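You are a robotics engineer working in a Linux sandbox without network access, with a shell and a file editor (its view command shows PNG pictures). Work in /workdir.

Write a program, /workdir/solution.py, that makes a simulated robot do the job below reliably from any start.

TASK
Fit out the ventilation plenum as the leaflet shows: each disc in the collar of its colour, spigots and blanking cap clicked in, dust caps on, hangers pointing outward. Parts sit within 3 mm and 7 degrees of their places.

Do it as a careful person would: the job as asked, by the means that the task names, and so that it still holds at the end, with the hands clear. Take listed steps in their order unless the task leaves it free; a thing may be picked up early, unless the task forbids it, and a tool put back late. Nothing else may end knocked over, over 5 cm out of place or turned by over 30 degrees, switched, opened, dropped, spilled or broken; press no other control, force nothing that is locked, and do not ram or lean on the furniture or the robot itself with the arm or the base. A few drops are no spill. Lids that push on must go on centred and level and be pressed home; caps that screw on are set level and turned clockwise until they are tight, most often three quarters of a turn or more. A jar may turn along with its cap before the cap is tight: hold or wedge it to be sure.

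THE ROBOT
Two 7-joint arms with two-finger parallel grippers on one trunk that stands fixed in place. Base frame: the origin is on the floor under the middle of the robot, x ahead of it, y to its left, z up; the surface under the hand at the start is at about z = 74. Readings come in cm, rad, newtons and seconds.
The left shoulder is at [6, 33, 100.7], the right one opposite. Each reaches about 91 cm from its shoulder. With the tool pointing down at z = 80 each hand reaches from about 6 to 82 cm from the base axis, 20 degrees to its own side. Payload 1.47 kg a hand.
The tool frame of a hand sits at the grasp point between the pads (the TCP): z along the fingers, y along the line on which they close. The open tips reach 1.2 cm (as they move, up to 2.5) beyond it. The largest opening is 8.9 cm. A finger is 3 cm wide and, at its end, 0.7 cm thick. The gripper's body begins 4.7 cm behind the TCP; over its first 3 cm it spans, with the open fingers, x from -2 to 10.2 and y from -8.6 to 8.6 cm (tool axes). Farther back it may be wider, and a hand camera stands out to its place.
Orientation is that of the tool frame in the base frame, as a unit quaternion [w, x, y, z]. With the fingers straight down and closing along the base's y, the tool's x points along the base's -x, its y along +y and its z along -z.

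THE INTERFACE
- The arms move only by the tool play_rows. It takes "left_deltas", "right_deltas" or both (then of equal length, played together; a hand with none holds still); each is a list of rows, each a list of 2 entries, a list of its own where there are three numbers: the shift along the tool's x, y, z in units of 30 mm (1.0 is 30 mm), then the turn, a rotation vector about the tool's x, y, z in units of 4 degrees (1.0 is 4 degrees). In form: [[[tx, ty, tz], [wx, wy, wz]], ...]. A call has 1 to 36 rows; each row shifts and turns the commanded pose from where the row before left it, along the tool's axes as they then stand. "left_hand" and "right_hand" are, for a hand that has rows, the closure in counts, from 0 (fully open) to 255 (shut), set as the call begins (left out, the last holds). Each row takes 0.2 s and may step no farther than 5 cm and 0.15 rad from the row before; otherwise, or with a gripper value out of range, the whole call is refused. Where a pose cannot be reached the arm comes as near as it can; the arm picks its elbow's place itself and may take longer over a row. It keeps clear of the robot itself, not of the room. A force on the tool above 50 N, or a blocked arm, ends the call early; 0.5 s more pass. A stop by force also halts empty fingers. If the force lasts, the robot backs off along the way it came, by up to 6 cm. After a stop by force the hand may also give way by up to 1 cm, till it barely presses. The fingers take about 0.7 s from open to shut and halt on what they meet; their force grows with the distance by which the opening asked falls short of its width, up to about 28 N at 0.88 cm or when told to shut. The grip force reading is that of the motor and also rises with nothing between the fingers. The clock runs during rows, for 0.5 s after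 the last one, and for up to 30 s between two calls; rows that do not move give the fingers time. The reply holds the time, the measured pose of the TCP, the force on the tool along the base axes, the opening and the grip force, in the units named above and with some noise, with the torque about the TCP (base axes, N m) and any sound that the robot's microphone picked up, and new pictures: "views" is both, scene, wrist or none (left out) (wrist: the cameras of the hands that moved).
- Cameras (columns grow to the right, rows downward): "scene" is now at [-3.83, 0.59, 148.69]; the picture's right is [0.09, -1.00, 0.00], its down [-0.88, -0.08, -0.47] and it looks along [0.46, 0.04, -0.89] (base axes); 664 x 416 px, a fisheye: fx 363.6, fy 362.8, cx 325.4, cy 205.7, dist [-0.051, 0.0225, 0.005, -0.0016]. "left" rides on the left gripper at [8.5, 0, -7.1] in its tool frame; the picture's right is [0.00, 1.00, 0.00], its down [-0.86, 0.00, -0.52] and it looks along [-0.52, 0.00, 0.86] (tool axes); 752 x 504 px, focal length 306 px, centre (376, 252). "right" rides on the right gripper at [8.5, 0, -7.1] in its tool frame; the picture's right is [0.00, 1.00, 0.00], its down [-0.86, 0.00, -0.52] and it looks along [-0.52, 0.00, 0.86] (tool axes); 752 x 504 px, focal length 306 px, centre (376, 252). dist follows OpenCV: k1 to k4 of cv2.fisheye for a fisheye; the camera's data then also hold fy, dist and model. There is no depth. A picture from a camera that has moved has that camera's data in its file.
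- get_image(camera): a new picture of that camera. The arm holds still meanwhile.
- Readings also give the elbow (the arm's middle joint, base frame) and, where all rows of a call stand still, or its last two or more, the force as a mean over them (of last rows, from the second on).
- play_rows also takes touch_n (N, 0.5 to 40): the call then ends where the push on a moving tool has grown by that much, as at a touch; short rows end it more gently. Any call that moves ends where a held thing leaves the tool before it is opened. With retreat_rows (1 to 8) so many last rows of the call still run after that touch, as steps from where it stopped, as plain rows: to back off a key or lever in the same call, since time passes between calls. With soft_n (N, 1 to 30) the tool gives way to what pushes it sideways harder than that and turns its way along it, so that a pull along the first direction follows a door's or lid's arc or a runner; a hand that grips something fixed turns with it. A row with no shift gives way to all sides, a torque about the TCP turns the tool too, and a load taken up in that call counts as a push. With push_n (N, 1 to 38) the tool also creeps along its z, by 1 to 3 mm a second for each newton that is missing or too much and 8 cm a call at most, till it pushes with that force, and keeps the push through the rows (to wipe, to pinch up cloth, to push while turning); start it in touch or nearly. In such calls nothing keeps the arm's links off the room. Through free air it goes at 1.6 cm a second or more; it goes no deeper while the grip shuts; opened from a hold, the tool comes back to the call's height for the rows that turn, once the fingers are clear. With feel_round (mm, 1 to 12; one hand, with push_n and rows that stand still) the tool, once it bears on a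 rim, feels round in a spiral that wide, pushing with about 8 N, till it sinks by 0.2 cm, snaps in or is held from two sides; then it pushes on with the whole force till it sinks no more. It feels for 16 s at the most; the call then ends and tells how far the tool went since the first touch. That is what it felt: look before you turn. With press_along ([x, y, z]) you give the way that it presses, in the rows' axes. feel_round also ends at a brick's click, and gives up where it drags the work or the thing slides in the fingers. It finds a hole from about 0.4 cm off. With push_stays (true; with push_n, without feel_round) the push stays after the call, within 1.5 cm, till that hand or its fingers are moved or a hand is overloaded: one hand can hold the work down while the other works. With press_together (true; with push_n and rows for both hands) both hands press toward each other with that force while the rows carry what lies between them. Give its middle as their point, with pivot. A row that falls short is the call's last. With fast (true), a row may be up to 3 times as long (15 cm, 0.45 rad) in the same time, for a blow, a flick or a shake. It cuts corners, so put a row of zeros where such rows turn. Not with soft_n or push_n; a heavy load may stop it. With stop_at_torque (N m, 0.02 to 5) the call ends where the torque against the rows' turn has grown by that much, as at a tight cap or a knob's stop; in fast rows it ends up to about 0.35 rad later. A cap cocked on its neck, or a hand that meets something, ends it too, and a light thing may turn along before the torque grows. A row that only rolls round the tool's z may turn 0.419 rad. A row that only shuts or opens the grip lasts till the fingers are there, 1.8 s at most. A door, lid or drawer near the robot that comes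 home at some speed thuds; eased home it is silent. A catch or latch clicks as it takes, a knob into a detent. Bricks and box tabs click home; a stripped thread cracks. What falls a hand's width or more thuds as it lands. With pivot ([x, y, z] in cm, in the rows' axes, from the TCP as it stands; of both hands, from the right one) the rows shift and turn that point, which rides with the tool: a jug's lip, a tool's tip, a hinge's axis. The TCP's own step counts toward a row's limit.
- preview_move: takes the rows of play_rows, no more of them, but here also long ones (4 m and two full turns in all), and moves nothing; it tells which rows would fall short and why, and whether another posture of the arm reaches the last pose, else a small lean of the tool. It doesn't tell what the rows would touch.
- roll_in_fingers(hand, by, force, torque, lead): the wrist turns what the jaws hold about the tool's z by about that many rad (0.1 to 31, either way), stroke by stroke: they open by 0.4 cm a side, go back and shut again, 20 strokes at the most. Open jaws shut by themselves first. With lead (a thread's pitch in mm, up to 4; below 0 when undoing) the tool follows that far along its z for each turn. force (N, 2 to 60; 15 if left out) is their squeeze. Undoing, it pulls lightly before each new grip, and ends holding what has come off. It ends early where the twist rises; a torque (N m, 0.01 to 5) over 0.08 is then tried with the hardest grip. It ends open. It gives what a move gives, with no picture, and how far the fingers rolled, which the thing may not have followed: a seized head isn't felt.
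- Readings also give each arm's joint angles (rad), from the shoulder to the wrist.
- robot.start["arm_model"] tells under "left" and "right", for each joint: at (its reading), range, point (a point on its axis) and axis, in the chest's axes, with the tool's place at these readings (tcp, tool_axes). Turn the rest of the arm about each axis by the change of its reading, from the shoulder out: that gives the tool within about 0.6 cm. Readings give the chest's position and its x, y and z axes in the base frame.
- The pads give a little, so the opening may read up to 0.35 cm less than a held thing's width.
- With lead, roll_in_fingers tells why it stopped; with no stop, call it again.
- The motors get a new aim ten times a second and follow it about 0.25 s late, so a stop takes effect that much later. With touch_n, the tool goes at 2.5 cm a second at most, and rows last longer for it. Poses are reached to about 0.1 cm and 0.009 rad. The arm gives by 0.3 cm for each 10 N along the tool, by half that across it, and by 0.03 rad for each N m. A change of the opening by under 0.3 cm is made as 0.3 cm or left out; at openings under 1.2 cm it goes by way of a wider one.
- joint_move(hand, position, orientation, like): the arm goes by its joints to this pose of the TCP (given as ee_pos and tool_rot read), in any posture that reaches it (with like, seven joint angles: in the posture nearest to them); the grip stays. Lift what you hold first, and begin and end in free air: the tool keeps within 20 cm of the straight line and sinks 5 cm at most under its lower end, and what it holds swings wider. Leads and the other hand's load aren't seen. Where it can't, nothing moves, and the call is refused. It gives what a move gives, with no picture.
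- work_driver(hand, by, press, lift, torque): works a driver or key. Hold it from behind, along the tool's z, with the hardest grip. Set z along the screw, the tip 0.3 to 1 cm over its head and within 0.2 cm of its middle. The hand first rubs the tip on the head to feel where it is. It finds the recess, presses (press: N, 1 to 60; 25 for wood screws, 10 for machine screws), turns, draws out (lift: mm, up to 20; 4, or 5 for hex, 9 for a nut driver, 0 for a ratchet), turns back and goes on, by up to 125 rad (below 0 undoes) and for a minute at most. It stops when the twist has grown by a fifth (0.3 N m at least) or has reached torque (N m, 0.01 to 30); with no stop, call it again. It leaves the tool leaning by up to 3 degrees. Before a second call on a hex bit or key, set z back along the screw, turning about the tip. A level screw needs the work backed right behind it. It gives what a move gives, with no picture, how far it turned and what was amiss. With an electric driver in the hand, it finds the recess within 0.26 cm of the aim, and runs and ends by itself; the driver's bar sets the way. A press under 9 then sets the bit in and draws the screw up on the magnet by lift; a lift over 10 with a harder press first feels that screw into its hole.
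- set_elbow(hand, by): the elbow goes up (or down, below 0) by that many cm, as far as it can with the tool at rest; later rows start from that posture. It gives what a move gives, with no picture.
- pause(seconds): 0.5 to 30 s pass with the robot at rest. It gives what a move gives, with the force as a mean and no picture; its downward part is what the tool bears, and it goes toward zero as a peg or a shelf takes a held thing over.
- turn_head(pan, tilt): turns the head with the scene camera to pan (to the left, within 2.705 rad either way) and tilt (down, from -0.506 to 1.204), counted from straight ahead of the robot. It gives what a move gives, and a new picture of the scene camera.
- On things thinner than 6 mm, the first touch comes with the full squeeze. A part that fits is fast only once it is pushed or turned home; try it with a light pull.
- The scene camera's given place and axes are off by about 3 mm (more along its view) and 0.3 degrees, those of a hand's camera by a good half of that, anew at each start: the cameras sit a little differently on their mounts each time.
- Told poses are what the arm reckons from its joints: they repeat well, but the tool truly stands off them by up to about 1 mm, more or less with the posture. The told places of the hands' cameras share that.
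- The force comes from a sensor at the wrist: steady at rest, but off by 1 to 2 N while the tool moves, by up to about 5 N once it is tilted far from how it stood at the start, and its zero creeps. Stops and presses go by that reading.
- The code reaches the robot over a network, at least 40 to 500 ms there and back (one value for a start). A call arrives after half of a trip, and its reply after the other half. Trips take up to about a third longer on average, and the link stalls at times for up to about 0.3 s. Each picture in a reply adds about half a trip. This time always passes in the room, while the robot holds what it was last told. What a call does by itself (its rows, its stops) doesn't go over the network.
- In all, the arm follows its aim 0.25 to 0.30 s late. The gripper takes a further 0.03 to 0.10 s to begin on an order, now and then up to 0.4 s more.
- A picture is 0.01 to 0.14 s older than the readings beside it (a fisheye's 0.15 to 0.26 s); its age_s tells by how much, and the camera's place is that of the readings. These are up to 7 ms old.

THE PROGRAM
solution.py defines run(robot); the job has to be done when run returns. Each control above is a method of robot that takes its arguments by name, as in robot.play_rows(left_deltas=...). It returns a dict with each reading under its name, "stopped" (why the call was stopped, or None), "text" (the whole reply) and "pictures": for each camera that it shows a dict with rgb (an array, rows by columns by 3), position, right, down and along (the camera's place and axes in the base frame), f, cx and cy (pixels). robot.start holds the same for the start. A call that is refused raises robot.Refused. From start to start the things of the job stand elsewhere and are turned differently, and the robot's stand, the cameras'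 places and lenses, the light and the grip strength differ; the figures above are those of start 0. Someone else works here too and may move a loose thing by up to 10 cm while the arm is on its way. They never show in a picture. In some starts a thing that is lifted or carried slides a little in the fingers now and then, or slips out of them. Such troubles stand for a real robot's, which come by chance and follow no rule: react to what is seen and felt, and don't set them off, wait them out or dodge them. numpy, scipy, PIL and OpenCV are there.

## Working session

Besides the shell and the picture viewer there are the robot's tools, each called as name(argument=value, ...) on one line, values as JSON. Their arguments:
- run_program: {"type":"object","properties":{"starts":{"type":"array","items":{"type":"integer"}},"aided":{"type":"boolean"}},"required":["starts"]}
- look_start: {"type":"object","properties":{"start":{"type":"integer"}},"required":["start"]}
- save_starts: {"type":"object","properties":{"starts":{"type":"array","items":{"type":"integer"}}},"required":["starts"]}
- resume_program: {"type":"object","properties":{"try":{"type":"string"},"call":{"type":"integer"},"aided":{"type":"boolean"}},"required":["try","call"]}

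Start 0 reads:
time_s: 0.0
left_ee_pos: [43.59, 26.11, 105.96]
left_tool_rot: [0.0, 0.0, 1.0, 0.003]
left_contact_force: [0.0, 0.0, 0.0]
left_ft_torque: [0.0, 0.0, 0.0]
left_grip_width: 8.88
left_grasp_force: 0.0
left_joint angles: [1.18, -0.508, -0.784, 2.093, -0.358, 1.435, -2.627]
left_elbow: [5.19, 44.61, 128.09]
right_ee_pos: [35.89, -15.74, 110.01]
right_tool_rot: [0.0, 0.0, 1.0, -0.001]
right_contact_force: [0.0, 0.0, 0.0]
right_ft_torque: [0.0, 0.0, 0.0]
right_grip_width: 8.88
right_grasp_force: 0.0
right_joint angles: [1.126, -0.504, -0.443, 2.079, -0.209, 1.527, -2.4]
right_elbow: [3.7, -43.0, 128.62]
chest position: [0.0, -0.01, 100.71]
chest axes: [[1.0, 0.0, 0.0], [0.0, 1.0, 0.0], [0.0, 0.0, 1.0]]
head pan, tilt: [0.093, 1.087]
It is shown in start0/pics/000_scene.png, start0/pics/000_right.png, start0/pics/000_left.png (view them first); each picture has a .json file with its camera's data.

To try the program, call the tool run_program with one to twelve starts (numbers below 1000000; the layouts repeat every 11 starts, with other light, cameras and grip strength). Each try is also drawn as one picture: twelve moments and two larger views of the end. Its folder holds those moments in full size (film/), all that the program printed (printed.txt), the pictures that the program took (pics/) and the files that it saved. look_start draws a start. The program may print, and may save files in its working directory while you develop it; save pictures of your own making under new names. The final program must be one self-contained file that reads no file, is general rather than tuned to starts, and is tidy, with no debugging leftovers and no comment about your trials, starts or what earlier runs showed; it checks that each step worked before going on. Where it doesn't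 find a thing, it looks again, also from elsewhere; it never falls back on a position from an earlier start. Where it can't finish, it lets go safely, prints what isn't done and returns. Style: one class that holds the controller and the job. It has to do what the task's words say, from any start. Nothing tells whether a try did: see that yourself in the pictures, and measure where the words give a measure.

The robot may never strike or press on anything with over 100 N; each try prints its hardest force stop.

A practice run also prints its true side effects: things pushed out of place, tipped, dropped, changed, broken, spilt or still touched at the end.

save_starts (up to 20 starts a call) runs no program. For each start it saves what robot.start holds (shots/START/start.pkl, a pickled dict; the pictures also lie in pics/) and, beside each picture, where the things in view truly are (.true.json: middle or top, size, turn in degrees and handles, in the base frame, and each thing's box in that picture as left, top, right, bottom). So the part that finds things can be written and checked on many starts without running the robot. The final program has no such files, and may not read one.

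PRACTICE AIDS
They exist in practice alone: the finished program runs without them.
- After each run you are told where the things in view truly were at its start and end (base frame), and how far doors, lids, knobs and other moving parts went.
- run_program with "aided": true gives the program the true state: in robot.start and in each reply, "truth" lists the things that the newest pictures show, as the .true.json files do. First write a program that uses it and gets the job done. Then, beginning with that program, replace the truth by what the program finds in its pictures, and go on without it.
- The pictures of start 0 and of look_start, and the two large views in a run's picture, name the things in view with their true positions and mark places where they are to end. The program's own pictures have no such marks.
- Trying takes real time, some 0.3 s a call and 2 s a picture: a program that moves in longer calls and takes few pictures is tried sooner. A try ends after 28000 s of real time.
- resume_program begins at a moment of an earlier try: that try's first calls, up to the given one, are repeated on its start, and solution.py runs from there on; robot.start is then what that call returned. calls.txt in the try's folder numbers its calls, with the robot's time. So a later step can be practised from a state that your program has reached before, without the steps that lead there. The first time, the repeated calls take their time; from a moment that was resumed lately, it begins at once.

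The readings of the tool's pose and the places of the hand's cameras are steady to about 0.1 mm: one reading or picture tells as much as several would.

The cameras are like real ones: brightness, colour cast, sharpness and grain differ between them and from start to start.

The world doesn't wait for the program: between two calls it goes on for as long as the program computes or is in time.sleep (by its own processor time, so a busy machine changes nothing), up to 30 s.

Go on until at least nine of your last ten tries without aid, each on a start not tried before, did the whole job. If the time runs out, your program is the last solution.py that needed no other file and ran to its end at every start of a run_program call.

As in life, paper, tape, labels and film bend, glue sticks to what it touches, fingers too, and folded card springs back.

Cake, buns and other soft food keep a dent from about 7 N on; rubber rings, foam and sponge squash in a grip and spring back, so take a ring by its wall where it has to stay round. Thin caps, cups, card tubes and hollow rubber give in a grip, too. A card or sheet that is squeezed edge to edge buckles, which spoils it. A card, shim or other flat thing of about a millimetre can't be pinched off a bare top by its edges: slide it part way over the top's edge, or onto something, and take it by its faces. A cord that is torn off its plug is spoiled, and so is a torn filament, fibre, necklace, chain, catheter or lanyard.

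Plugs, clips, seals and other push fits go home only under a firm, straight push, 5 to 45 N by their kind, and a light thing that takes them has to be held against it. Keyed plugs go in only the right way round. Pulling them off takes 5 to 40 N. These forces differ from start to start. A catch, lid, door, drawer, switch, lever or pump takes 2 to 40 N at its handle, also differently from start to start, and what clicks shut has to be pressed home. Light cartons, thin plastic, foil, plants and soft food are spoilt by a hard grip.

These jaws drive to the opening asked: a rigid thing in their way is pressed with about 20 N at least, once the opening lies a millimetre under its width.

```bash
cd /workdir; ls -laR . | head -50; cat start0/pics/*.json; nproc; python3 -V; free -g
```

```text
.:
total 16
drwxr-xr-x  4 agent agent 4096 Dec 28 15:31 .
drwxr-xr-x 22 root  root  4096 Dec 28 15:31 ..
drwxr-xr-x  2 agent agent 4096 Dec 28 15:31 pics
drwxr-xr-x  3 agent agent 4096 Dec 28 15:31 start0

./pics:
total 8
drwxr-xr-x 2 agent agent 4096 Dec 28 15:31 .
drwxr-xr-x 4 agent agent 4096 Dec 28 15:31 ..

./start0:
total 12
drwxr-xr-x 3 agent agent 4096 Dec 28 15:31 .
drwxr-xr-x 4 agent agent 4096 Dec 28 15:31 ..
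drwxr-xr-x 2 agent agent 4096 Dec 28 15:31 pics

./start0/pics:
total 1432
drwxr-xr-x 2 agent agent   4096 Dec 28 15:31 .
drwxr-xr-x 3 agent agent   4096 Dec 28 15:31 ..
-rw-r--r-- 1 agent agent    194 Jan  1  1970 000_left.json
-rw-r--r-- 1 agent agent 549147 Jan  1  1970 000_left.png
-rw-r--r-- 1 agent agent    195 Jan  1  1970 000_right.json
-rw-r--r-- 1 agent agent 507849 Jan  1  1970 000_right.png
-rw-r--r-- 1 agent agent    269 Jan  1  1970 000_scene.json
-rw-r--r-- 1 agent agent 381423 Jan  1  1970 000_scene.png
{"position": [35.12, 26.12, 113.04], "right": [-0.0017, 1.0, 0.0056], "down": [0.8555, -0.0016, 0.5176], "along": [0.5176, 0.0056, -0.8555], "f": 305.8, "cx": 376.0, "cy": 252.0, "age_s": 0.114}{"position": [27.39, -15.73, 117.09], "right": [-0.0014, 1.0, -0.0005], "down": [0.8559, 0.0015, 0.5172], "along": [0.5172, 0.0002, -0.8559], "f": 305.8, "cx": 376.0, "cy": 252.0, "age_s": 0.109}{"position": [-3.83, 0.59, 148.69], "right": [0.0926, -0.9957, 0.0], "down": [-0.8814, -0.082, -0.4651], "along": [0.4631, 0.0431, -0.8853], "f": 363.6, "cx": 325.4, "cy": 205.7, "fy": 362.8, "dist": [-0.051, 0.0225, 0.005, -0.0016], "model": "fisheye", "age_s": 0.169}2
Python 3.13.15
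               total        used        free      shared  buff/cache   available
Mem:               3           0           3           0           0           3
Swap:              0           0           0
```

View /workdir/start0/pics/000_scene.png

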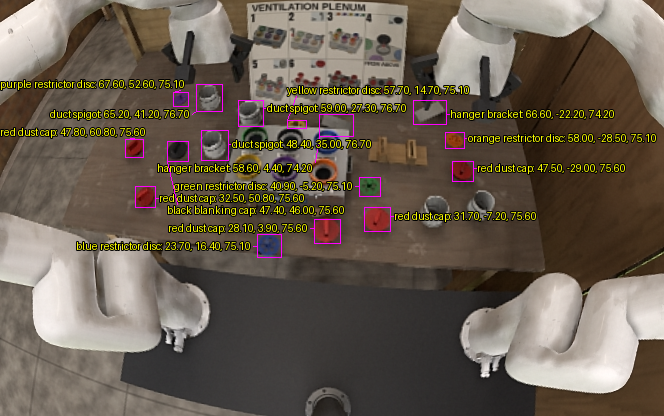

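View /workdir/start0/pics/000_right.png

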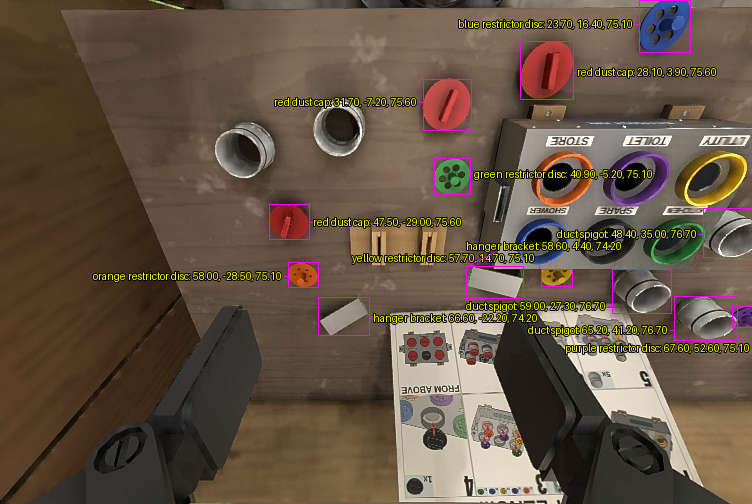

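View /workdir/start0/pics/000_left.png

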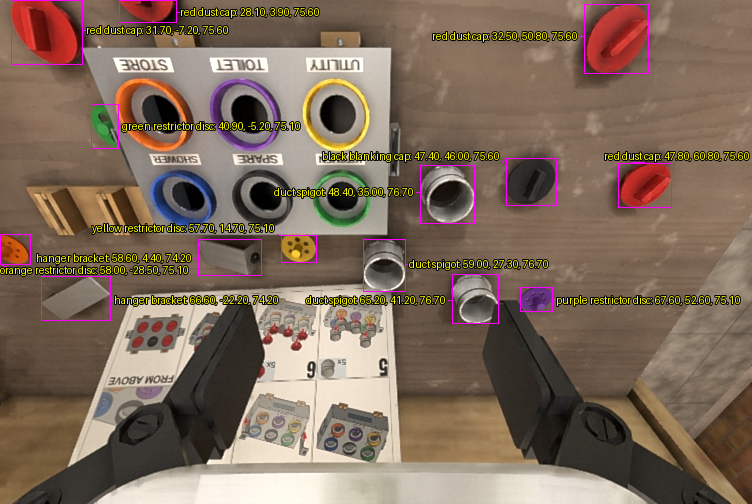

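save_starts(starts=[0,1,2,3,4,5,6,7,8,9,10])

```text
shots/0: start.pkl, pics/000_scene.true.json, pics/000_right.true.json, pics/000_left.true.json
shots/1: start.pkl, pics/000_scene.true.json, pics/000_right.true.json, pics/000_left.true.json
shots/2: start.pkl, pics/000_scene.true.json, pics/000_right.true.json, pics/000_left.true.json
shots/3: start.pkl, pics/000_scene.true.json, pics/000_right.true.json, pics/000_left.true.json
shots/4: start.pkl, pics/000_scene.true.json, pics/000_right.true.json, pics/000_left.true.json
shots/5: start.pkl, pics/000_scene.true.json, pics/000_right.true.json, pics/000_left.true.json
shots/6: start.pkl, pics/000_scene.true.json, pics/000_right.true.json, pics/000_left.true.json
shots/7: start.pkl, pics/000_scene.true.json, pics/000_right.true.json, pics/000_left.true.json
shots/8: start.pkl, pics/000_scene.true.json, pics/000_right.true.json, pics/000_left.true.json
shots/9: start.pkl, pics/000_scene.true.json, pics/000_right.true.json, pics/000_left.true.json
shots/10: start.pkl, pics/000_scene.true.json, pics/000_right.true.json, pics/000_left.true.json
```

look_start(start=1)

```text
time_s: 0.0
left_ee_pos: [38.9, 4.54, 107.9]
left_tool_rot: [0.0, 0.0, 1.0, 0.0]
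left_contact_force: [0.0, 0.0, 0.0]
left_ft_torque: [0.0, 0.0, 0.0]
left_grip_width: 8.87
left_grasp_force: 0.1
left_joint angles: [0.756, -0.15, -0.038, 1.883, -0.005, 1.407, -2.423]
left_elbow: [6.72, 32.61, 130.5]
right_ee_pos: [45.16, -41.53, 103.38]
right_tool_rot: [0.0, -0.002, 1.0, -0.001]
right_contact_force: [0.0, 0.0, 0.0]
right_ft_torque: [0.0, 0.0, 0.0]
right_grip_width: 8.87
right_grasp_force: 0.1
right_joint angles: [-1.161, -0.405, 0.801, 2.114, 0.293, 1.328, 2.663]
right_elbow: [6.19, -23.98, 129.1]
chest position: [-0.01, 0.01, 100.69]
chest axes: [[1.0, 0.0004, 0.0], [-0.0004, 1.0, 0.0], [0.0, 0.0, 1.0]]
head pan, tilt: [0.061, 1.0]
pictures: runs/002_start1/pics/000_scene.png, runs/002_start1/pics/000_right.png, runs/002_start1/pics/000_left.png
```

```bash
cd /workdir; ls shots/0 shots/0/pics; for c in scene right left; do python3 -c "
import json
d=json.load(open('shots/0/pics/000_$c.true.json'))
print(type(d))
for x in (d if isinstance(d,list) else d.items()): print(x)
"; done; python3 -c "
import pickle
s=pickle.load(open('shots/0/start.pkl','rb'))
for k,v in s.items():
    if k=='pictures':
        for c,p in v.items(): print(c,{a:(b.shape if a=='rgb' else b) for a,b in p.items()})
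    else: print(k,v)
"; pip list 2>/dev/null
```

```text
shots/0:
pics
start.pkl

shots/0/pics:
000_left.json
000_left.png
000_left.true.json
000_right.json
000_right.png
000_right.true.json
000_scene.json
000_scene.png
000_scene.true.json
<class 'dict'>
('time_s', 0.0)
('things', [{'name': 'green restrictor disc', 'centre': [40.9, -5.2, 75.1], 'size': [5.0, 5.0, 2.2], 'yaw': -78.0, 'tilt': 0, 'foot_top_z': [74.0, 76.2], 'box': [359, 177, 380, 196]}, {'name': 'red dust cap', 'centre': [31.7, -7.2, 75.6], 'size': [5.8, 5.8, 3.3], 'yaw': 161.0, 'tilt': 0, 'foot_top_z': [74.0, 77.3], 'box': [364, 207, 390, 231]}, {'name': 'blue restrictor disc', 'centre': [23.7, 16.4, 75.1], 'size': [5.0, 5.0, 2.2], 'yaw': 45.0, 'tilt': 0, 'foot_top_z': [74.0, 76.2], 'box': [257, 234, 281, 257]}, {'name': 'red dust cap', 'centre': [47.5, -29.0, 75.6], 'size': [5.8, 5.8, 3.3], 'yaw': -21.0, 'tilt': 0, 'foot_top_z': [74.0, 77.3], 'box': [452, 161, 473, 181]}, {'name': 'yellow restrictor disc', 'centre': [57.7, 14.7, 75.1], 'size': [5.0, 5.0, 2.2], 'yaw': -1.0, 'tilt': 0, 'foot_top_z': [74.0, 76.2], 'box': [287, 120, 306, 128]}, {'name': 'red dust cap', 'centre': [32.5, 50.8, 75.6], 'size': [5.8, 5.8, 3.3], 'yaw': -40.0, 'tilt': 0, 'foot_top_z': [74.0, 77.3], 'box': [135, 186, 155, 207]}, {'name': 'purple restrictor disc', 'centre': [67.6, 52.6, 75.1], 'size': [5.0, 5.0, 2.2], 'yaw': -26.0, 'tilt': 0, 'foot_top_z': [74.0, 76.2], 'box': [173, 92, 188, 106]}, {'name': 'red dust cap', 'centre': [47.8, 60.8, 75.6], 'size': [5.8, 5.8, 3.3], 'yaw': -32.0, 'tilt': 0, 'foot_top_z': [74.0, 77.3], 'box': [125, 139, 143, 157]}, {'name': 'orange restrictor disc', 'centre': [58.0, -28.5, 75.1], 'size': [5.0, 5.0, 2.2], 'yaw': 143.0, 'tilt': 0, 'foot_top_z': [74.0, 76.2], 'box': [445, 132, 464, 148]}, {'name':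 'red dust cap', 'centre': [28.1, 3.9, 75.6], 'size': [5.8, 5.8, 3.3], 'yaw': 5.0, 'tilt': 0, 'foot_top_z': [74.0, 77.3], 'box': [314, 219, 340, 243]}, {'name': 'hanger bracket', 'centre': [66.6, -22.2, 74.2], 'size': [3.0, 4.0, 8.5], 'yaw': -66.0, 'tilt': 71, 'foot_top_z': [71.4, 77.0], 'box': [413, 100, 446, 124]}, {'name': 'hanger bracket', 'centre': [58.6, 4.4, 74.2], 'size': [3.0, 4.0, 8.5], 'yaw': 86.0, 'tilt': 71, 'foot_top_z': [71.4, 77.0], 'box': [319, 114, 353, 136]}, {'name': 'duct spigot', 'centre': [65.2, 41.2, 76.7], 'size': [6.1, 6.1, 5.4], 'yaw': 56.0, 'tilt': 0, 'foot_top_z': [74.0, 79.4], 'box': [196, 84, 222, 111]}, {'name': 'black blanking cap', 'centre': [47.4, 46.0, 75.6], 'size': [6.0, 6.0, 3.2], 'yaw': -10.0, 'tilt': 0, 'foot_top_z': [74.0, 77.2], 'box': [167, 141, 188, 161]}, {'name': 'duct spigot', 'centre': [59.0, 27.3, 76.7], 'size': [6.1, 6.1, 5.4], 'yaw': 5.0, 'tilt': 0, 'foot_top_z': [74.0, 79.4], 'box': [238, 100, 263, 126]}, {'name': 'duct spigot', 'centre': [48.4, 35.0, 76.7], 'size': [6.1, 6.1, 5.4], 'yaw': -93.0, 'tilt': 0, 'foot_top_z': [74.0, 79.4], 'box': [201, 130, 228, 160]}])
<class 'dict'>
('time_s', 0.0)
('things', [{'name': 'green restrictor disc', 'centre': [40.9, -5.2, 75.1], 'size': [5.0, 5.0, 2.2], 'yaw': -78.0, 'tilt': 0, 'foot_top_z': [74.0, 76.2], 'box': [434, 158, 470, 194]}, {'name': 'red dust cap', 'centre': [31.7, -7.2, 75.6], 'size': [5.8, 5.8, 3.3], 'yaw': 161.0, 'tilt': 0, 'foot_top_z': [74.0, 77.3], 'box': [423, 79, 471, 130]}, {'name': 'blue restrictor disc', 'centre': [23.7, 16.4, 75.1], 'size': [5.0, 5.0, 2.2], 'yaw': 45.0, 'tilt': 0, 'foot_top_z': [74.0, 76.2], 'box': [639, 0, 690, 52]}, {'name': 'red dust cap', 'centre': [47.5, -29.0, 75.6], 'size': [5.8, 5.8, 3.3], 'yaw': -21.0, 'tilt': 0, 'foot_top_z': [74.0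, 77.3], 'box': [269, 204, 309, 239]}, {'name': 'yellow restrictor disc', 'centre': [57.7, 14.7, 75.1], 'size': [5.0, 5.0, 2.2], 'yaw': -1.0, 'tilt': 0, 'foot_top_z': [74.0, 76.2], 'box': [541, 269, 572, 286]}, {'name': 'red dust cap', 'centre': [32.5, 50.8, 75.6], 'size': [5.8, 5.8, 3.3], 'yaw': -40.0, 'tilt': 0, 'foot_top_z': [74.0, 77.3]}, {'name': 'purple restrictor disc', 'centre': [67.6, 52.6, 75.1], 'size': [5.0, 5.0, 2.2], 'yaw': -26.0, 'tilt': 0, 'foot_top_z': [74.0, 76.2], 'box': [732, 306, 752, 327]}, {'name': 'red dust cap', 'centre': [47.8, 60.8, 75.6], 'size': [5.8, 5.8, 3.3], 'yaw': -32.0, 'tilt': 0, 'foot_top_z': [74.0, 77.3]}, {'name': 'orange restrictor disc', 'centre': [58.0, -28.5, 75.1], 'size': [5.0, 5.0, 2.2], 'yaw': 143.0, 'tilt': 0, 'foot_top_z': [74.0, 76.2], 'box': [288, 262, 318, 287]}, {'name': 'red dust cap', 'centre': [28.1, 3.9, 75.6], 'size': [5.8, 5.8, 3.3], 'yaw': 5.0, 'tilt': 0, 'foot_top_z': [74.0, 77.3], 'box': [520, 41, 573, 99]}, {'name': 'hanger bracket', 'centre': [66.6, -22.2, 74.2], 'size': [3.0, 4.0, 8.5], 'yaw': -66.0, 'tilt': 71, 'foot_top_z': [71.4, 77.0], 'box': [318, 297, 369, 335]}, {'name': 'hanger bracket', 'centre': [58.6, 4.4, 74.2], 'size': [3.0, 4.0, 8.5], 'yaw': 86.0, 'tilt': 71, 'foot_top_z': [71.4, 77.0], 'box': [466, 266, 523, 298]}, {'name': 'duct spigot', 'centre': [65.2, 41.2, 76.7], 'size': [6.1, 6.1, 5.4], 'yaw': 56.0, 'tilt': 0, 'foot_top_z': [74.0, 79.4], 'box': [674, 296, 737, 340]}, {'name': 'black blanking cap', 'centre': [47.4, 46.0, 75.6], 'size': [6.0, 6.0, 3.2], 'yaw': -10.0, 'tilt': 0, 'foot_top_z': [74.0, 77.2]}, {'name': 'duct spigot', 'centre': [59.0, 27.3, 76.7], 'size': [6.1, 6.1, 5.4], 'yaw': 5.0, 'tilt': 0, 'foot_top_z': [74.0, 79.4], 'box': [612, 269, 671, 313]}, {'name': 'duct spigot', 'centre':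 [48.4, 35.0, 76.7], 'size': [6.1, 6.1, 5.4], 'yaw': -93.0, 'tilt': 0, 'foot_top_z': [74.0, 79.4], 'box': [703, 208, 752, 257]}])
<class 'dict'>
('time_s', 0.0)
('things', [{'name': 'green restrictor disc', 'centre': [40.9, -5.2, 75.1], 'size': [5.0, 5.0, 2.2], 'yaw': -78.0, 'tilt': 0, 'foot_top_z': [74.0, 76.2], 'box': [91, 104, 118, 148]}, {'name': 'red dust cap', 'centre': [31.7, -7.2, 75.6], 'size': [5.8, 5.8, 3.3], 'yaw': 161.0, 'tilt': 0, 'foot_top_z': [74.0, 77.3], 'box': [11, 0, 82, 64]}, {'name': 'blue restrictor disc', 'centre': [23.7, 16.4, 75.1], 'size': [5.0, 5.0, 2.2], 'yaw': 45.0, 'tilt': 0, 'foot_top_z': [74.0, 76.2]}, {'name': 'red dust cap', 'centre': [47.5, -29.0, 75.6], 'size': [5.8, 5.8, 3.3], 'yaw': -21.0, 'tilt': 0, 'foot_top_z': [74.0, 77.3]}, {'name': 'yellow restrictor disc', 'centre': [57.7, 14.7, 75.1], 'size': [5.0, 5.0, 2.2], 'yaw': -1.0, 'tilt': 0, 'foot_top_z': [74.0, 76.2], 'box': [281, 235, 316, 262]}, {'name': 'red dust cap', 'centre': [32.5, 50.8, 75.6], 'size': [5.8, 5.8, 3.3], 'yaw': -40.0, 'tilt': 0, 'foot_top_z': [74.0, 77.3], 'box': [584, 4, 648, 73]}, {'name': 'purple restrictor disc', 'centre': [67.6, 52.6, 75.1], 'size': [5.0, 5.0, 2.2], 'yaw': -26.0, 'tilt': 0, 'foot_top_z': [74.0, 76.2], 'box': [520, 287, 552, 311]}, {'name': 'red dust cap', 'centre': [47.8, 60.8, 75.6], 'size': [5.8, 5.8, 3.3], 'yaw': -32.0, 'tilt': 0, 'foot_top_z': [74.0, 77.3], 'box': [618, 163, 671, 207]}, {'name': 'orange restrictor disc', 'centre': [58.0, -28.5, 75.1], 'size': [5.0, 5.0, 2.2], 'yaw': 143.0, 'tilt': 0, 'foot_top_z': [74.0, 76.2], 'box': [0, 234, 30, 264]}, {'name': 'red dust cap', 'centre': [28.1, 3.9, 75.6], 'size': [5.8, 5.8, 3.3], 'yaw': 5.0, 'tilt': 0, 'foot_top_z': [74.0, 77.3], 'box': [119, 0, 176, 22]}, {'name': 'hanger bracket',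 'centre': [66.6, -22.2, 74.2], 'size': [3.0, 4.0, 8.5], 'yaw': -66.0, 'tilt': 71, 'foot_top_z': [71.4, 77.0], 'box': [41, 276, 110, 320]}, {'name': 'hanger bracket', 'centre': [58.6, 4.4, 74.2], 'size': [3.0, 4.0, 8.5], 'yaw': 86.0, 'tilt': 71, 'foot_top_z': [71.4, 77.0], 'box': [198, 239, 261, 275]}, {'name': 'duct spigot', 'centre': [65.2, 41.2, 76.7], 'size': [6.1, 6.1, 5.4], 'yaw': 56.0, 'tilt': 0, 'foot_top_z': [74.0, 79.4], 'box': [452, 274, 498, 323]}, {'name': 'black blanking cap', 'centre': [47.4, 46.0, 75.6], 'size': [6.0, 6.0, 3.2], 'yaw': -10.0, 'tilt': 0, 'foot_top_z': [74.0, 77.2], 'box': [506, 158, 556, 205]}, {'name': 'duct spigot', 'centre': [59.0, 27.3, 76.7], 'size': [6.1, 6.1, 5.4], 'yaw': 5.0, 'tilt': 0, 'foot_top_z': [74.0, 79.4], 'box': [363, 239, 405, 291]}, {'name': 'duct spigot', 'centre': [48.4, 35.0, 76.7], 'size': [6.1, 6.1, 5.4], 'yaw': -93.0, 'tilt': 0, 'foot_top_z': [74.0, 79.4], 'box': [420, 165, 474, 223]}])
stopped None
text time_s: 0.0
left_ee_pos: [43.59, 26.11, 105.96]
left_tool_rot: [0.0, 0.0, 1.0, 0.003]
left_contact_force: [0.0, 0.0, 0.0]
left_ft_torque: [0.0, 0.0, 0.0]
left_grip_width: 8.88
left_grasp_force: 0.0
left_joint angles: [1.18, -0.508, -0.784, 2.093, -0.358, 1.435, -2.627]
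left_elbow: [5.19, 44.61, 128.09]
right_ee_pos: [35.89, -15.74, 110.01]
right_tool_rot: [0.0, 0.0, 1.0, -0.001]
right_contact_force: [0.0, 0.0, 0.0]
right_ft_torque: [0.0, 0.0, 0.0]
right_grip_width: 8.88
right_grasp_force: 0.0
right_joint angles: [1.126, -0.504, -0.443, 2.079, -0.209, 1.527, -2.4]
right_elbow: [3.7, -43.0, 128.62]
chest position: [0.0, -0.01, 100.71]
chest axes: [[1.0, 0.0, 0.0], [0.0, 1.0, 0.0], [0.0, 0.0, 1.0]]
head pan, tilt: [0.093, 1.087]
time_s 0.0
left_ee_pos [43.59, 26.11, 105.96]
left_tool_rot [0.0, 0.0, 1.0, 0.003]
left_contact_force [0.0, 0.0, 0.0]
left_ft_torque [0.0, 0.0, 0.0]
left_grip_width 8.88
left_grasp_force 0.0
left_joint angles [1.18, -0.508, -0.784, 2.093, -0.358, 1.435, -2.627]
left_elbow [5.19, 44.61, 128.09]
right_ee_pos [35.89, -15.74, 110.01]
right_tool_rot [0.0, 0.0, 1.0, -0.001]
right_contact_force [0.0, 0.0, 0.0]
right_ft_torque [0.0, 0.0, 0.0]
right_grip_width 8.88
right_grasp_force 0.0
right_joint angles [1.126, -0.504, -0.443, 2.079, -0.209, 1.527, -2.4]
right_elbow [3.7, -43.0, 128.62]
chest position [0.0, -0.01, 100.71]
chest axes [[1.0, 0.0, 0.0], [0.0, 1.0, 0.0], [0.0, 0.0, 1.0]]
head pan, tilt [0.093, 1.087]
scene {'position': array([ -3.83,   0.59, 148.69]), 'right': array([ 0.0926, -0.9957,  0.    ]), 'down': array([-0.8814, -0.082 , -0.4651]), 'along': array([ 0.4631,  0.0431, -0.8853]), 'f': 363.6, 'cx': 325.4, 'cy': 205.7, 'fy': 362.8, 'dist': array([-0.051 ,  0.0225,  0.005 , -0.0016]), 'model': 'fisheye', 'age_s': 0.169, 'rgb': (416, 664, 3)}
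right {'position': array([ 27.39, -15.73, 117.09]), 'right': array([-1.4e-03,  1.0e+00, -5.0e-04]), 'down': array([0.8559, 0.0015, 0.5172]), 'along': array([ 5.172e-01,  2.000e-04, -8.559e-01]), 'f': 305.8, 'cx': 376.0, 'cy': 252.0, 'age_s': 0.109, 'rgb': (504, 752, 3)}
left {'position': array([ 35.12,  26.12, 113.04]), 'right': array([-0.0017,  1.    ,  0.0056]), 'down': array([ 0.8555, -0.0016,  0.5176]), 'along': array([ 0.5176,  0.0056, -0.8555]), 'f': 305.8, 'cx': 376.0, 'cy': 252.0, 'age_s': 0.114, 'rgb': (504, 752, 3)}
arm_model {'left': {'at': [1.17967, -0.50702, -0.78348, 2.09195, -0.35797, 1.43518, -2.62655], 'range': [[-3.05433, 3.05433], [-2.02458, 2.05949], [-3.05433, 3.05433], [-0.05236, 3.15905], [-3.05433, 3.05433], [-1.65806, 3.10669], [-3.05433, 3.05433]], 'point': [[6.0, 33.0, 0.0], [6.0, 33.0, 0.0], [0.58, 46.15, 25.61], [5.24, 44.56, 27.42], [36.98, 29.74, 29.93], [36.98, 29.74, 29.93], [43.6, 26.04, 20.22]], 'axis': [[0.0, 0.0, -1.0], [0.9245, 0.3812, 0.0], [0.1851, -0.4489, -0.8742], [0.4198, 0.8404, -0.3427], [-0.8627, 0.4867, 0.137], [0.4919, 0.8706, 0.0046], [-0.0007, -0.0049, 1.0]], 'slides': [False, False, False, False, False, False, False], 'tcp': [43.61, 26.12, 5.24], 'tool_axes': [[-1.0, -0.0007, -0.0007], [-0.0007, 1.0, 0.0049], [0.0007, 0.0049, -1.0]]}, 'right': {'at': [1.12556, -0.5051, -0.44262, 2.07939, -0.20979, 1.52716, -2.39983], 'range': [[-3.05433, 3.05433], [-2.02458, 2.05949], [-3.05433, 3.05433], [-0.05236, 3.15905], [-3.05433, 3.05433], [-1.65806, 3.10669], [-3.05433, 3.05433]], 'point': [[6.0, -33.0, 0.0], [6.0, -33.0, 0.0], [-0.11, -45.8, 25.64], [3.71, -43.02, 27.94], [30.27, -20.86, 33.99], [30.27, -20.86, 33.99], [35.88, -15.74, 24.29]], 'axis': [[0.0, 0.0, 1.0], [-0.9025, 0.4307, 0.0], [-0.2084, -0.4367, 0.8751], [-0.6541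, 0.7275, 0.2072], [0.7366, 0.6749, -0.0443], [-0.6756, 0.7373, -0.0009], [0.0001, -0.0011, -1.0]], 'slides': [False, False, False, False, False, False, False], 'tcp': [35.88, -15.75, 9.31], 'tool_axes': [[-1.0, -0.0001, -0.0001], [-0.0001, 1.0, -0.0011], [0.0001, -0.0011, -1.0]]}}
```

View /workdir/runs/002_start1/pics/000_scene.png

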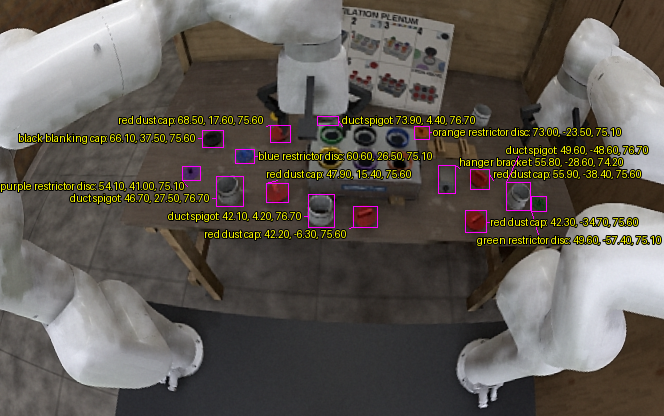

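View /workdir/runs/002_start1/pics/000_left.png

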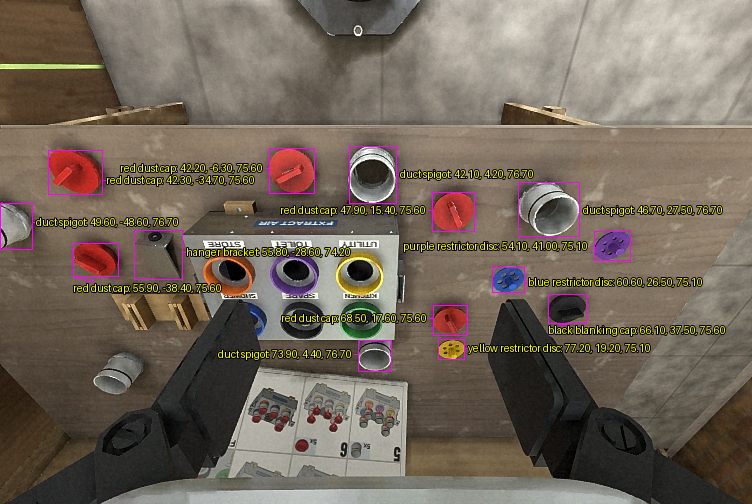

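```bash
cd /workdir; mkdir -p v; cat > mont.py <<'E'
import pickle,cv2,numpy as np
for name,ss in (('a',range(0,4)),('b',range(4,8)),('c',range(8,11))):
    rows=[]
    for s in ss:
        d=pickle.load(open(f'shots/{s}/start.pkl','rb'))['pictures']
        r=[cv2.resize(d[c]['rgb'],(664,440),interpolation=cv2.INTER_AREA) for c in ('scene','left','right')]
        rows.append(np.hstack(r))
    cv2.imwrite(f'v/m_{name}.png',np.vstack(rows)[:,:,::-1])
E
python3 mont.py
python3 - <<'E'
import json
for s in range(11):
    seen={}
    for c in ('scene','left','right'):
        for t in json.load(open(f'/workdir/shots/{s}/pics/000_{c}.true.json'))['things']:
            seen[(t['name'],tuple(t['centre']))]=t
    print(s,len(seen))
    for k in sorted(seen): 
        t=seen[k]; print('   ',t['name'],t['centre'],t['size'],t['yaw'],t['tilt'],t['foot_top_z'],[x for x in t if x not in('name','centre','size','yaw','tilt','foot_top_z','box')])
E
```

```text
0 16
    black blanking cap [47.4, 46.0, 75.6] [6.0, 6.0, 3.2] -10.0 0 [74.0, 77.2] []
    blue restrictor disc [23.7, 16.4, 75.1] [5.0, 5.0, 2.2] 45.0 0 [74.0, 76.2] []
    duct spigot [48.4, 35.0, 76.7] [6.1, 6.1, 5.4] -93.0 0 [74.0, 79.4] []
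    duct spigot [59.0, 27.3, 76.7] [6.1, 6.1, 5.4] 5.0 0 [74.0, 79.4] []
    duct spigot [65.2, 41.2, 76.7] [6.1, 6.1, 5.4] 56.0 0 [74.0, 79.4] []
    green restrictor disc [40.9, -5.2, 75.1] [5.0, 5.0, 2.2] -78.0 0 [74.0, 76.2] []
    hanger bracket [58.6, 4.4, 74.2] [3.0, 4.0, 8.5] 86.0 71 [71.4, 77.0] []
    hanger bracket [66.6, -22.2, 74.2] [3.0, 4.0, 8.5] -66.0 71 [71.4, 77.0] []
    orange restrictor disc [58.0, -28.5, 75.1] [5.0, 5.0, 2.2] 143.0 0 [74.0, 76.2] []
    purple restrictor disc [67.6, 52.6, 75.1] [5.0, 5.0, 2.2] -26.0 0 [74.0, 76.2] []
    red dust cap [28.1, 3.9, 75.6] [5.8, 5.8, 3.3] 5.0 0 [74.0, 77.3] []
    red dust cap [31.7, -7.2, 75.6] [5.8, 5.8, 3.3] 161.0 0 [74.0, 77.3] []
    red dust cap [32.5, 50.8, 75.6] [5.8, 5.8, 3.3] -40.0 0 [74.0, 77.3] []
    red dust cap [47.5, -29.0, 75.6] [5.8, 5.8, 3.3] -21.0 0 [74.0, 77.3] []
    red dust cap [47.8, 60.8, 75.6] [5.8, 5.8, 3.3] -32.0 0 [74.0, 77.3] []
    yellow restrictor disc [57.7, 14.7, 75.1] [5.0, 5.0, 2.2] -1.0 0 [74.0, 76.2] []
1 16
    black blanking cap [66.1, 37.5, 75.6] [6.0, 6.0, 3.2] -78.0 0 [74.0, 77.2] []
    blue restrictor disc [60.6, 26.5, 75.1] [5.0, 5.0, 2.2] 105.0 0 [74.0, 76.2] []
    duct spigot [42.1, 4.2, 76.7] [6.1, 6.1, 5.4] 6.0 0 [74.0, 79.4] []
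    duct spigot [46.7, 27.5, 76.7] [6.1, 6.1, 5.4] 36.0 0 [74.0, 79.4] []
    duct spigot [49.6, -48.6, 76.7] [6.1, 6.1, 5.4] -140.0 0 [74.0, 79.4] []
    duct spigot [73.9, 4.4, 76.7] [6.1, 6.1, 5.4] -6.0 0 [74.0, 79.4] []
    green restrictor disc [49.6, -57.4, 75.1] [5.0, 5.0, 2.2] 175.0 0 [74.0, 76.2] []
    hanger bracket [55.8, -28.6, 74.2] [3.0, 4.0, 8.5] 169.0 71 [71.4, 77.0] []
    orange restrictor disc [73.0, -23.5, 75.1] [5.0, 5.0, 2.2] 80.0 0 [74.0, 76.2] []
    purple restrictor disc [54.1, 41.0, 75.1] [5.0, 5.0, 2.2] 68.0 0 [74.0, 76.2] []
    red dust cap [42.2, -6.3, 75.6] [5.8, 5.8, 3.3] 115.0 0 [74.0, 77.3] []
    red dust cap [42.3, -34.7, 75.6] [5.8, 5.8, 3.3] 123.0 0 [74.0, 77.3] []
    red dust cap [47.9, 15.4, 75.6] [5.8, 5.8, 3.3] -153.0 0 [74.0, 77.3] []
    red dust cap [55.9, -38.4, 75.6] [5.8, 5.8, 3.3] 49.0 0 [74.0, 77.3] []
    red dust cap [68.5, 17.6, 75.6] [5.8, 5.8, 3.3] 29.0 0 [74.0, 77.3] []
    yellow restrictor disc [77.2, 19.2, 75.1] [5.0, 5.0, 2.2] 73.0 0 [74.0, 76.2] []
2 16
    black blanking cap [80.1, 34.5, 75.6] [6.0, 6.0, 3.2] -4.0 0 [74.0, 77.2] []
    blue restrictor disc [64.3, 19.4, 75.1] [5.0, 5.0, 2.2] -17.0 0 [74.0, 76.2] []
    duct spigot [41.6, 5.6, 76.7] [6.1, 6.1, 5.4] 26.0 0 [74.0, 79.4] []
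    duct spigot [51.0, 39.6, 76.7] [6.1, 6.1, 5.4] -157.0 0 [74.0, 79.4] []
    duct spigot [75.0, 23.0, 76.7] [6.1, 6.1, 5.4] -81.0 0 [74.0, 79.4] []
    green restrictor disc [55.8, -41.5, 75.1] [5.0, 5.0, 2.2] -120.0 0 [74.0, 76.2] []
    hanger bracket [62.0, -19.2, 74.2] [3.0, 4.0, 8.5] 42.0 71 [71.4, 77.0] []
    hanger bracket [70.4, -10.8, 74.4] [3.0, 4.0, 8.5] 91.0 71 [71.4, 77.4] []
    orange restrictor disc [74.8, -19.5, 75.1] [5.0, 5.0, 2.2] 121.0 0 [74.0, 76.2] []
    purple restrictor disc [49.7, 19.8, 75.1] [5.0, 5.0, 2.2] -103.0 0 [74.0, 76.2] []
    red dust cap [39.6, 24.0, 75.6] [5.8, 5.8, 3.3] 45.0 0 [74.0, 77.3] []
    red dust cap [44.5, -5.2, 75.6] [5.8, 5.8, 3.3] -47.0 0 [74.0, 77.3] []
    red dust cap [45.4, -44.7, 75.6] [5.8, 5.8, 3.3] 84.0 0 [74.0, 77.3] []
    red dust cap [49.1, -32.2, 75.6] [5.8, 5.8, 3.3] 14.0 0 [74.0, 77.3] []
    red dust cap [73.1, 12.3, 75.6] [5.8, 5.8, 3.3] -150.0 0 [74.0, 77.3] []
    yellow restrictor disc [69.5, 33.9, 75.1] [5.0, 5.0, 2.2] 60.0 0 [74.0, 76.2] []
3 16
    black blanking cap [49.3, 49.9, 75.6] [6.0, 6.0, 3.2] -43.0 0 [74.0, 77.2] []
    blue restrictor disc [77.4, 16.7, 75.1] [5.0, 5.0, 2.2] 99.0 0 [74.0, 76.2] []
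    duct spigot [60.9, 50.3, 76.7] [6.1, 6.1, 5.4] 157.0 0 [74.0, 79.4] []
    duct spigot [69.6, 26.4, 76.7] [6.1, 6.1, 5.4] 129.0 0 [74.0, 79.4] []
    duct spigot [78.8, -5.6, 76.7] [6.1, 6.1, 5.4] -107.0 0 [74.0, 79.4] []
    green restrictor disc [79.4, -46.5, 75.1] [5.0, 5.0, 2.2] -71.0 0 [74.0, 76.2] []
    hanger bracket [71.6, -17.0, 74.2] [3.0, 4.0, 8.5] -174.0 71 [71.4, 77.0] []
    hanger bracket [76.5, -33.9, 74.5] [3.0, 4.0, 8.5] -156.0 67 [71.5, 77.5] []
    orange restrictor disc [58.9, -23.2, 75.1] [5.0, 5.0, 2.2] 147.0 0 [74.0, 76.2] []
    purple restrictor disc [74.4, 49.4, 75.1] [5.0, 5.0, 2.2] -167.0 0 [74.0, 76.2] []
    red dust cap [47.2, 23.8, 75.6] [5.8, 5.8, 3.3] 71.0 0 [74.0, 77.3] []
    red dust cap [48.5, 8.9, 75.6] [5.8, 5.8, 3.3] 57.0 0 [74.0, 77.3] []
    red dust cap [50.4, -43.8, 75.6] [5.8, 5.8, 3.3] -17.0 0 [74.0, 77.3] []
    red dust cap [57.8, 24.6, 75.6] [5.8, 5.8, 3.3] -176.0 0 [74.0, 77.3] []
    red dust cap [70.8, -46.2, 75.6] [5.8, 5.8, 3.3] -3.0 0 [74.0, 77.3] []
    yellow restrictor disc [53.7, 37.2, 75.1] [5.0, 5.0, 2.2] 54.0 0 [74.0, 76.2] []
4 16
    black blanking cap [35.5, 57.3, 75.6] [6.0, 6.0, 3.2] -95.0 0 [74.0, 77.2] []
    blue restrictor disc [63.8, 20.3, 75.1] [5.0, 5.0, 2.2] -116.0 0 [74.0, 76.2] []
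    duct spigot [31.5, 17.8, 76.7] [6.1, 6.1, 5.4] 50.0 0 [74.0, 79.4] []
    duct spigot [34.5, 44.0, 76.7] [6.1, 6.1, 5.4] 179.0 0 [74.0, 79.4] []
    duct spigot [44.9, 39.2, 76.7] [6.1, 6.1, 5.4] 47.0 0 [74.0, 79.4] []
    green restrictor disc [32.7, -8.5, 75.1] [5.0, 5.0, 2.2] -67.0 0 [74.0, 76.2] []
    hanger bracket [36.1, -22.7, 74.2] [3.0, 4.0, 8.5] 80.0 71 [71.4, 77.0] []
    hanger bracket [67.1, -27.6, 74.2] [3.0, 4.0, 8.5] 127.0 71 [71.4, 77.0] []
    orange restrictor disc [64.6, 11.3, 75.1] [5.0, 5.0, 2.2] -164.0 0 [74.0, 76.2] []
    purple restrictor disc [71.1, 39.8, 75.1] [5.0, 5.0, 2.2] -153.0 0 [74.0, 76.2] []
    red dust cap [29.8, 6.6, 75.6] [5.8, 5.8, 3.3] -136.0 0 [74.0, 77.3] []
    red dust cap [35.3, -33.1, 75.6] [5.8, 5.8, 3.3] -5.0 0 [74.0, 77.3] []
    red dust cap [41.3, 29.3, 75.6] [5.8, 5.8, 3.3] -105.0 0 [74.0, 77.3] []
    red dust cap [44.4, -16.5, 75.6] [5.8, 5.8, 3.3] 161.0 0 [74.0, 77.3] []
    red dust cap [49.3, 48.9, 75.6] [5.8, 5.8, 3.3] -20.0 0 [74.0, 77.3] []
    yellow restrictor disc [55.9, 29.4, 75.1] [5.0, 5.0, 2.2] -88.0 0 [74.0, 76.2] []
5 16
    black blanking cap [56.4, 39.9, 75.6] [6.0, 6.0, 3.2] -30.0 0 [74.0, 77.2] []
    blue restrictor disc [46.0, 44.2, 75.1] [5.0, 5.0, 2.2] -35.0 0 [74.0, 76.2] []
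    duct spigot [44.6, 58.7, 76.7] [6.1, 6.1, 5.4] -150.0 0 [74.0, 79.4] []
    duct spigot [59.3, 61.0, 76.7] [6.1, 6.1, 5.4] -2.0 0 [74.0, 79.4] []
    duct spigot [74.2, 20.2, 76.7] [6.1, 6.1, 5.4] 172.0 0 [74.0, 79.4] []
    green restrictor disc [57.1, -27.5, 75.1] [5.0, 5.0, 2.2] -21.0 0 [74.0, 76.2] []
    hanger bracket [47.6, -29.2, 74.2] [3.0, 4.0, 8.5] -132.0 71 [71.4, 77.0] []
    hanger bracket [66.3, -28.4, 74.5] [3.0, 4.0, 8.5] -41.0 75 [72.0, 77.0] []
    orange restrictor disc [77.2, -13.5, 75.1] [5.0, 5.0, 2.2] 125.0 0 [74.0, 76.2] []
    purple restrictor disc [69.6, 51.6, 75.1] [5.0, 5.0, 2.2] -112.0 0 [74.0, 76.2] []
    red dust cap [41.8, 17.5, 75.6] [5.8, 5.8, 3.3] -3.0 0 [74.0, 77.3] []
    red dust cap [44.8, 26.2, 75.6] [5.8, 5.8, 3.3] 77.0 0 [74.0, 77.3] []
    red dust cap [47.2, -43.8, 75.6] [5.8, 5.8, 3.3] 2.0 0 [74.0, 77.3] []
    red dust cap [56.1, -12.5, 75.6] [5.8, 5.8, 3.3] -28.0 0 [74.0, 77.3] []
    red dust cap [57.6, 30.8, 75.6] [5.8, 5.8, 3.3] 166.0 0 [74.0, 77.3] []
    yellow restrictor disc [70.7, 30.1, 75.1] [5.0, 5.0, 2.2] -123.0 0 [74.0, 76.2] []
6 16
    black blanking cap [42.0, 46.1, 75.6] [6.0, 6.0, 3.2] 105.0 0 [74.0, 77.2] []
    blue restrictor disc [60.0, 25.7, 75.1] [5.0, 5.0, 2.2] -124.0 0 [74.0, 76.2] []
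    duct spigot [35.1, 1.3, 76.7] [6.1, 6.1, 5.4] -60.0 0 [74.0, 79.4] []
    duct spigot [68.7, 17.6, 76.7] [6.1, 6.1, 5.4] -11.0 0 [74.0, 79.4] []
    duct spigot [73.6, 29.9, 76.7] [6.1, 6.1, 5.4] -152.0 0 [74.0, 79.4] []
    green restrictor disc [53.2, -27.4, 75.1] [5.0, 5.0, 2.2] -81.0 0 [74.0, 76.2] []
    hanger bracket [43.2, -18.4, 74.9] [3.0, 4.0, 8.5] 94.0 82 [72.8, 77.0] []
    hanger bracket [55.5, -14.7, 74.5] [3.0, 4.0, 8.5] -1.0 71 [71.4, 77.6] []
    orange restrictor disc [38.0, -11.4, 75.1] [5.0, 5.0, 2.2] 88.0 0 [74.0, 76.2] []
    purple restrictor disc [46.6, 36.3, 75.1] [5.0, 5.0, 2.2] 20.0 0 [74.0, 76.2] []
    red dust cap [42.0, -23.4, 75.6] [5.8, 5.8, 3.3] -178.0 0 [74.0, 77.3] []
    red dust cap [45.1, 24.3, 75.6] [5.8, 5.8, 3.3] 114.0 0 [74.0, 77.3] []
    red dust cap [52.9, -35.7, 75.6] [5.8, 5.8, 3.3] -60.0 0 [74.0, 77.3] []
    red dust cap [59.5, 38.2, 75.6] [5.8, 5.8, 3.3] 103.0 0 [74.0, 77.3] []
    red dust cap [66.0, 5.8, 75.6] [5.8, 5.8, 3.3] 0.0 0 [74.0, 77.3] []
    yellow restrictor disc [72.4, 47.5, 75.1] [5.0, 5.0, 2.2] -167.0 0 [74.0, 76.2] []
7 16
    black blanking cap [26.6, 51.0, 75.6] [6.0, 6.0, 3.2] -46.0 0 [74.0, 77.2] []
    blue restrictor disc [27.4, 25.9, 75.1] [5.0, 5.0, 2.2] 13.0 0 [74.0, 76.2] []
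    duct spigot [28.6, 10.4, 76.7] [6.1, 6.1, 5.4] 32.0 0 [74.0, 79.4] []
    duct spigot [51.7, 55.6, 76.7] [6.1, 6.1, 5.4] -8.0 0 [74.0, 79.4] []
    duct spigot [59.6, 32.4, 76.7] [6.1, 6.1, 5.4] 179.0 0 [74.0, 79.4] []
    green restrictor disc [63.1, -34.7, 75.1] [5.0, 5.0, 2.2] -121.0 0 [74.0, 76.2] []
    hanger bracket [36.9, -16.8, 74.2] [3.0, 4.0, 8.5] 65.0 71 [71.4, 77.0] []
    hanger bracket [58.1, 0.8, 74.2] [3.0, 4.0, 8.5] 164.0 71 [71.4, 77.0] []
    orange restrictor disc [27.6, -19.7, 75.1] [5.0, 5.0, 2.2] -23.0 0 [74.0, 76.2] []
    purple restrictor disc [39.3, 54.7, 75.1] [5.0, 5.0, 2.2] -42.0 0 [74.0, 76.2] []
    red dust cap [26.6, -10.0, 75.6] [5.8, 5.8, 3.3] 15.0 0 [74.0, 77.3] []
    red dust cap [27.8, -0.5, 75.6] [5.8, 5.8, 3.3] 53.0 0 [74.0, 77.3] []
    red dust cap [30.7, -30.5, 75.6] [5.8, 5.8, 3.3] -30.0 0 [74.0, 77.3] []
    red dust cap [37.1, 34.8, 75.6] [5.8, 5.8, 3.3] 39.0 0 [74.0, 77.3] []
    red dust cap [43.7, -29.6, 75.6] [5.8, 5.8, 3.3] 92.0 0 [74.0, 77.3] []
    yellow restrictor disc [59.9, 16.0, 75.1] [5.0, 5.0, 2.2] 18.0 0 [74.0, 76.2] []
8 16
    black blanking cap [42.3, 45.4, 75.6] [6.0, 6.0, 3.2] 134.0 0 [74.0, 77.2] []
    blue restrictor disc [64.0, 37.2, 75.1] [5.0, 5.0, 2.2] -131.0 0 [74.0, 76.2] []
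    duct spigot [57.0, 48.3, 76.7] [6.1, 6.1, 5.4] -51.0 0 [74.0, 79.4] []
    duct spigot [62.8, 15.1, 76.7] [6.1, 6.1, 5.4] -52.0 0 [74.0, 79.4] []
    duct spigot [74.7, 12.6, 76.7] [6.1, 6.1, 5.4] -144.0 0 [74.0, 79.4] []
    green restrictor disc [58.0, -29.8, 75.1] [5.0, 5.0, 2.2] 77.0 0 [74.0, 76.2] []
    hanger bracket [48.8, -27.6, 74.2] [3.0, 4.0, 8.5] 59.0 71 [71.4, 77.0] []
    hanger bracket [73.4, 1.5, 74.2] [3.0, 4.0, 8.5] -138.0 71 [71.4, 77.0] []
    orange restrictor disc [52.8, -55.8, 75.1] [5.0, 5.0, 2.2] 113.0 0 [74.0, 76.2] []
    purple restrictor disc [50.8, 14.0, 75.1] [5.0, 5.0, 2.2] -121.0 0 [74.0, 76.2] []
    red dust cap [41.4, 12.2, 75.6] [5.8, 5.8, 3.3] 62.0 0 [74.0, 77.3] []
    red dust cap [43.6, -42.4, 75.6] [5.8, 5.8, 3.3] -176.0 0 [74.0, 77.3] []
    red dust cap [63.9, -48.1, 75.6] [5.8, 5.8, 3.3] -179.0 0 [74.0, 77.3] []
    red dust cap [64.3, 25.8, 75.6] [5.8, 5.8, 3.3] 179.0 0 [74.0, 77.3] []
    red dust cap [76.1, -11.3, 75.6] [5.8, 5.8, 3.3] -130.0 0 [74.0, 77.3] []
    yellow restrictor disc [74.1, 39.1, 75.1] [5.0, 5.0, 2.2] 50.0 0 [74.0, 76.2] []
9 16
    black blanking cap [45.3, 46.1, 75.6] [6.0, 6.0, 3.2] -66.0 0 [74.0, 77.2] []
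    blue restrictor disc [53.8, 30.0, 75.1] [5.0, 5.0, 2.2] -89.0 0 [74.0, 76.2] []
    duct spigot [64.7, 30.0, 76.7] [6.1, 6.1, 5.4] 69.0 0 [74.0, 79.4] []
    duct spigot [73.3, 38.8, 76.7] [6.1, 6.1, 5.4] -95.0 0 [74.0, 79.4] []
    duct spigot [73.7, 19.4, 76.7] [6.1, 6.1, 5.4] 36.0 0 [74.0, 79.4] []
    green restrictor disc [77.7, -27.1, 75.1] [5.0, 5.0, 2.2] -142.0 0 [74.0, 76.2] []
    hanger bracket [42.4, -12.9, 74.2] [3.0, 4.0, 8.5] 55.0 71 [71.4, 77.0] []
    hanger bracket [72.7, 7.9, 74.2] [3.0, 4.0, 8.5] 104.0 71 [71.4, 77.0] []
    orange restrictor disc [41.6, -1.2, 75.1] [5.0, 5.0, 2.2] -118.0 0 [74.0, 76.2] []
    purple restrictor disc [75.2, 49.6, 75.1] [5.0, 5.0, 2.2] -38.0 0 [74.0, 76.2] []
    red dust cap [41.0, 21.2, 75.6] [5.8, 5.8, 3.3] 98.0 0 [74.0, 77.3] []
    red dust cap [44.5, -23.0, 75.6] [5.8, 5.8, 3.3] -149.0 0 [74.0, 77.3] []
    red dust cap [55.2, 62.3, 75.6] [5.8, 5.8, 3.3] -139.0 0 [74.0, 77.3] []
    red dust cap [58.5, -26.9, 75.6] [5.8, 5.8, 3.3] 65.0 0 [74.0, 77.3] []
    red dust cap [66.3, 51.2, 75.6] [5.8, 5.8, 3.3] 11.0 0 [74.0, 77.3] []
    yellow restrictor disc [60.2, 43.2, 75.1] [5.0, 5.0, 2.2] 11.0 0 [74.0, 76.2] []
10 16
    black blanking cap [81.9, 47.2, 75.6] [6.0, 6.0, 3.2] -137.0 0 [74.0, 77.2] []
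    duct spigot [48.3, -22.9, 76.7] [6.1, 6.1, 5.4] 134.0 0 [74.0, 79.4] []
    duct spigot [51.5, 43.3, 76.7] [6.1, 6.1, 5.4] -113.0 0 [74.0, 79.4] []
    duct spigot [56.9, 19.0, 76.7] [6.1, 6.1, 5.4] 126.0 0 [74.0, 79.4] []
    duct spigot [64.7, 31.7, 76.7] [6.1, 6.1, 5.4] 5.0 0 [74.0, 79.4] []
    green restrictor disc [48.2, -32.5, 75.1] [5.0, 5.0, 2.2] -134.0 0 [74.0, 76.2] []
    hanger bracket [66.5, -22.6, 75.7] [3.0, 4.0, 8.5] 2.0 93 [74.0, 77.5] []
    hanger bracket [76.0, -30.2, 75.7] [3.0, 4.0, 8.5] 173.0 94 [74.0, 77.5] []
    orange restrictor disc [48.8, -44.9, 75.1] [5.0, 5.0, 2.2] -5.0 0 [74.0, 76.2] []
    purple restrictor disc [47.6, 22.7, 75.1] [5.0, 5.0, 2.2] -85.0 0 [74.0, 76.2] []
    red dust cap [58.3, -48.5, 75.6] [5.8, 5.8, 3.3] -24.0 0 [74.0, 77.3] []
    red dust cap [60.9, -31.7, 75.6] [5.8, 5.8, 3.3] 60.0 0 [74.0, 77.3] []
    red dust cap [65.7, 50.3, 75.6] [5.8, 5.8, 3.3] -131.0 0 [74.0, 77.3] []
    red dust cap [67.4, -45.0, 75.6] [5.8, 5.8, 3.3] 105.0 0 [74.0, 77.3] []
    red dust cap [75.8, 22.4, 75.6] [5.8, 5.8, 3.3] 97.0 0 [74.0, 77.3] []
    yellow restrictor disc [55.8, 32.6, 75.1] [5.0, 5.0, 2.2] -12.0 0 [74.0, 76.2] []
```

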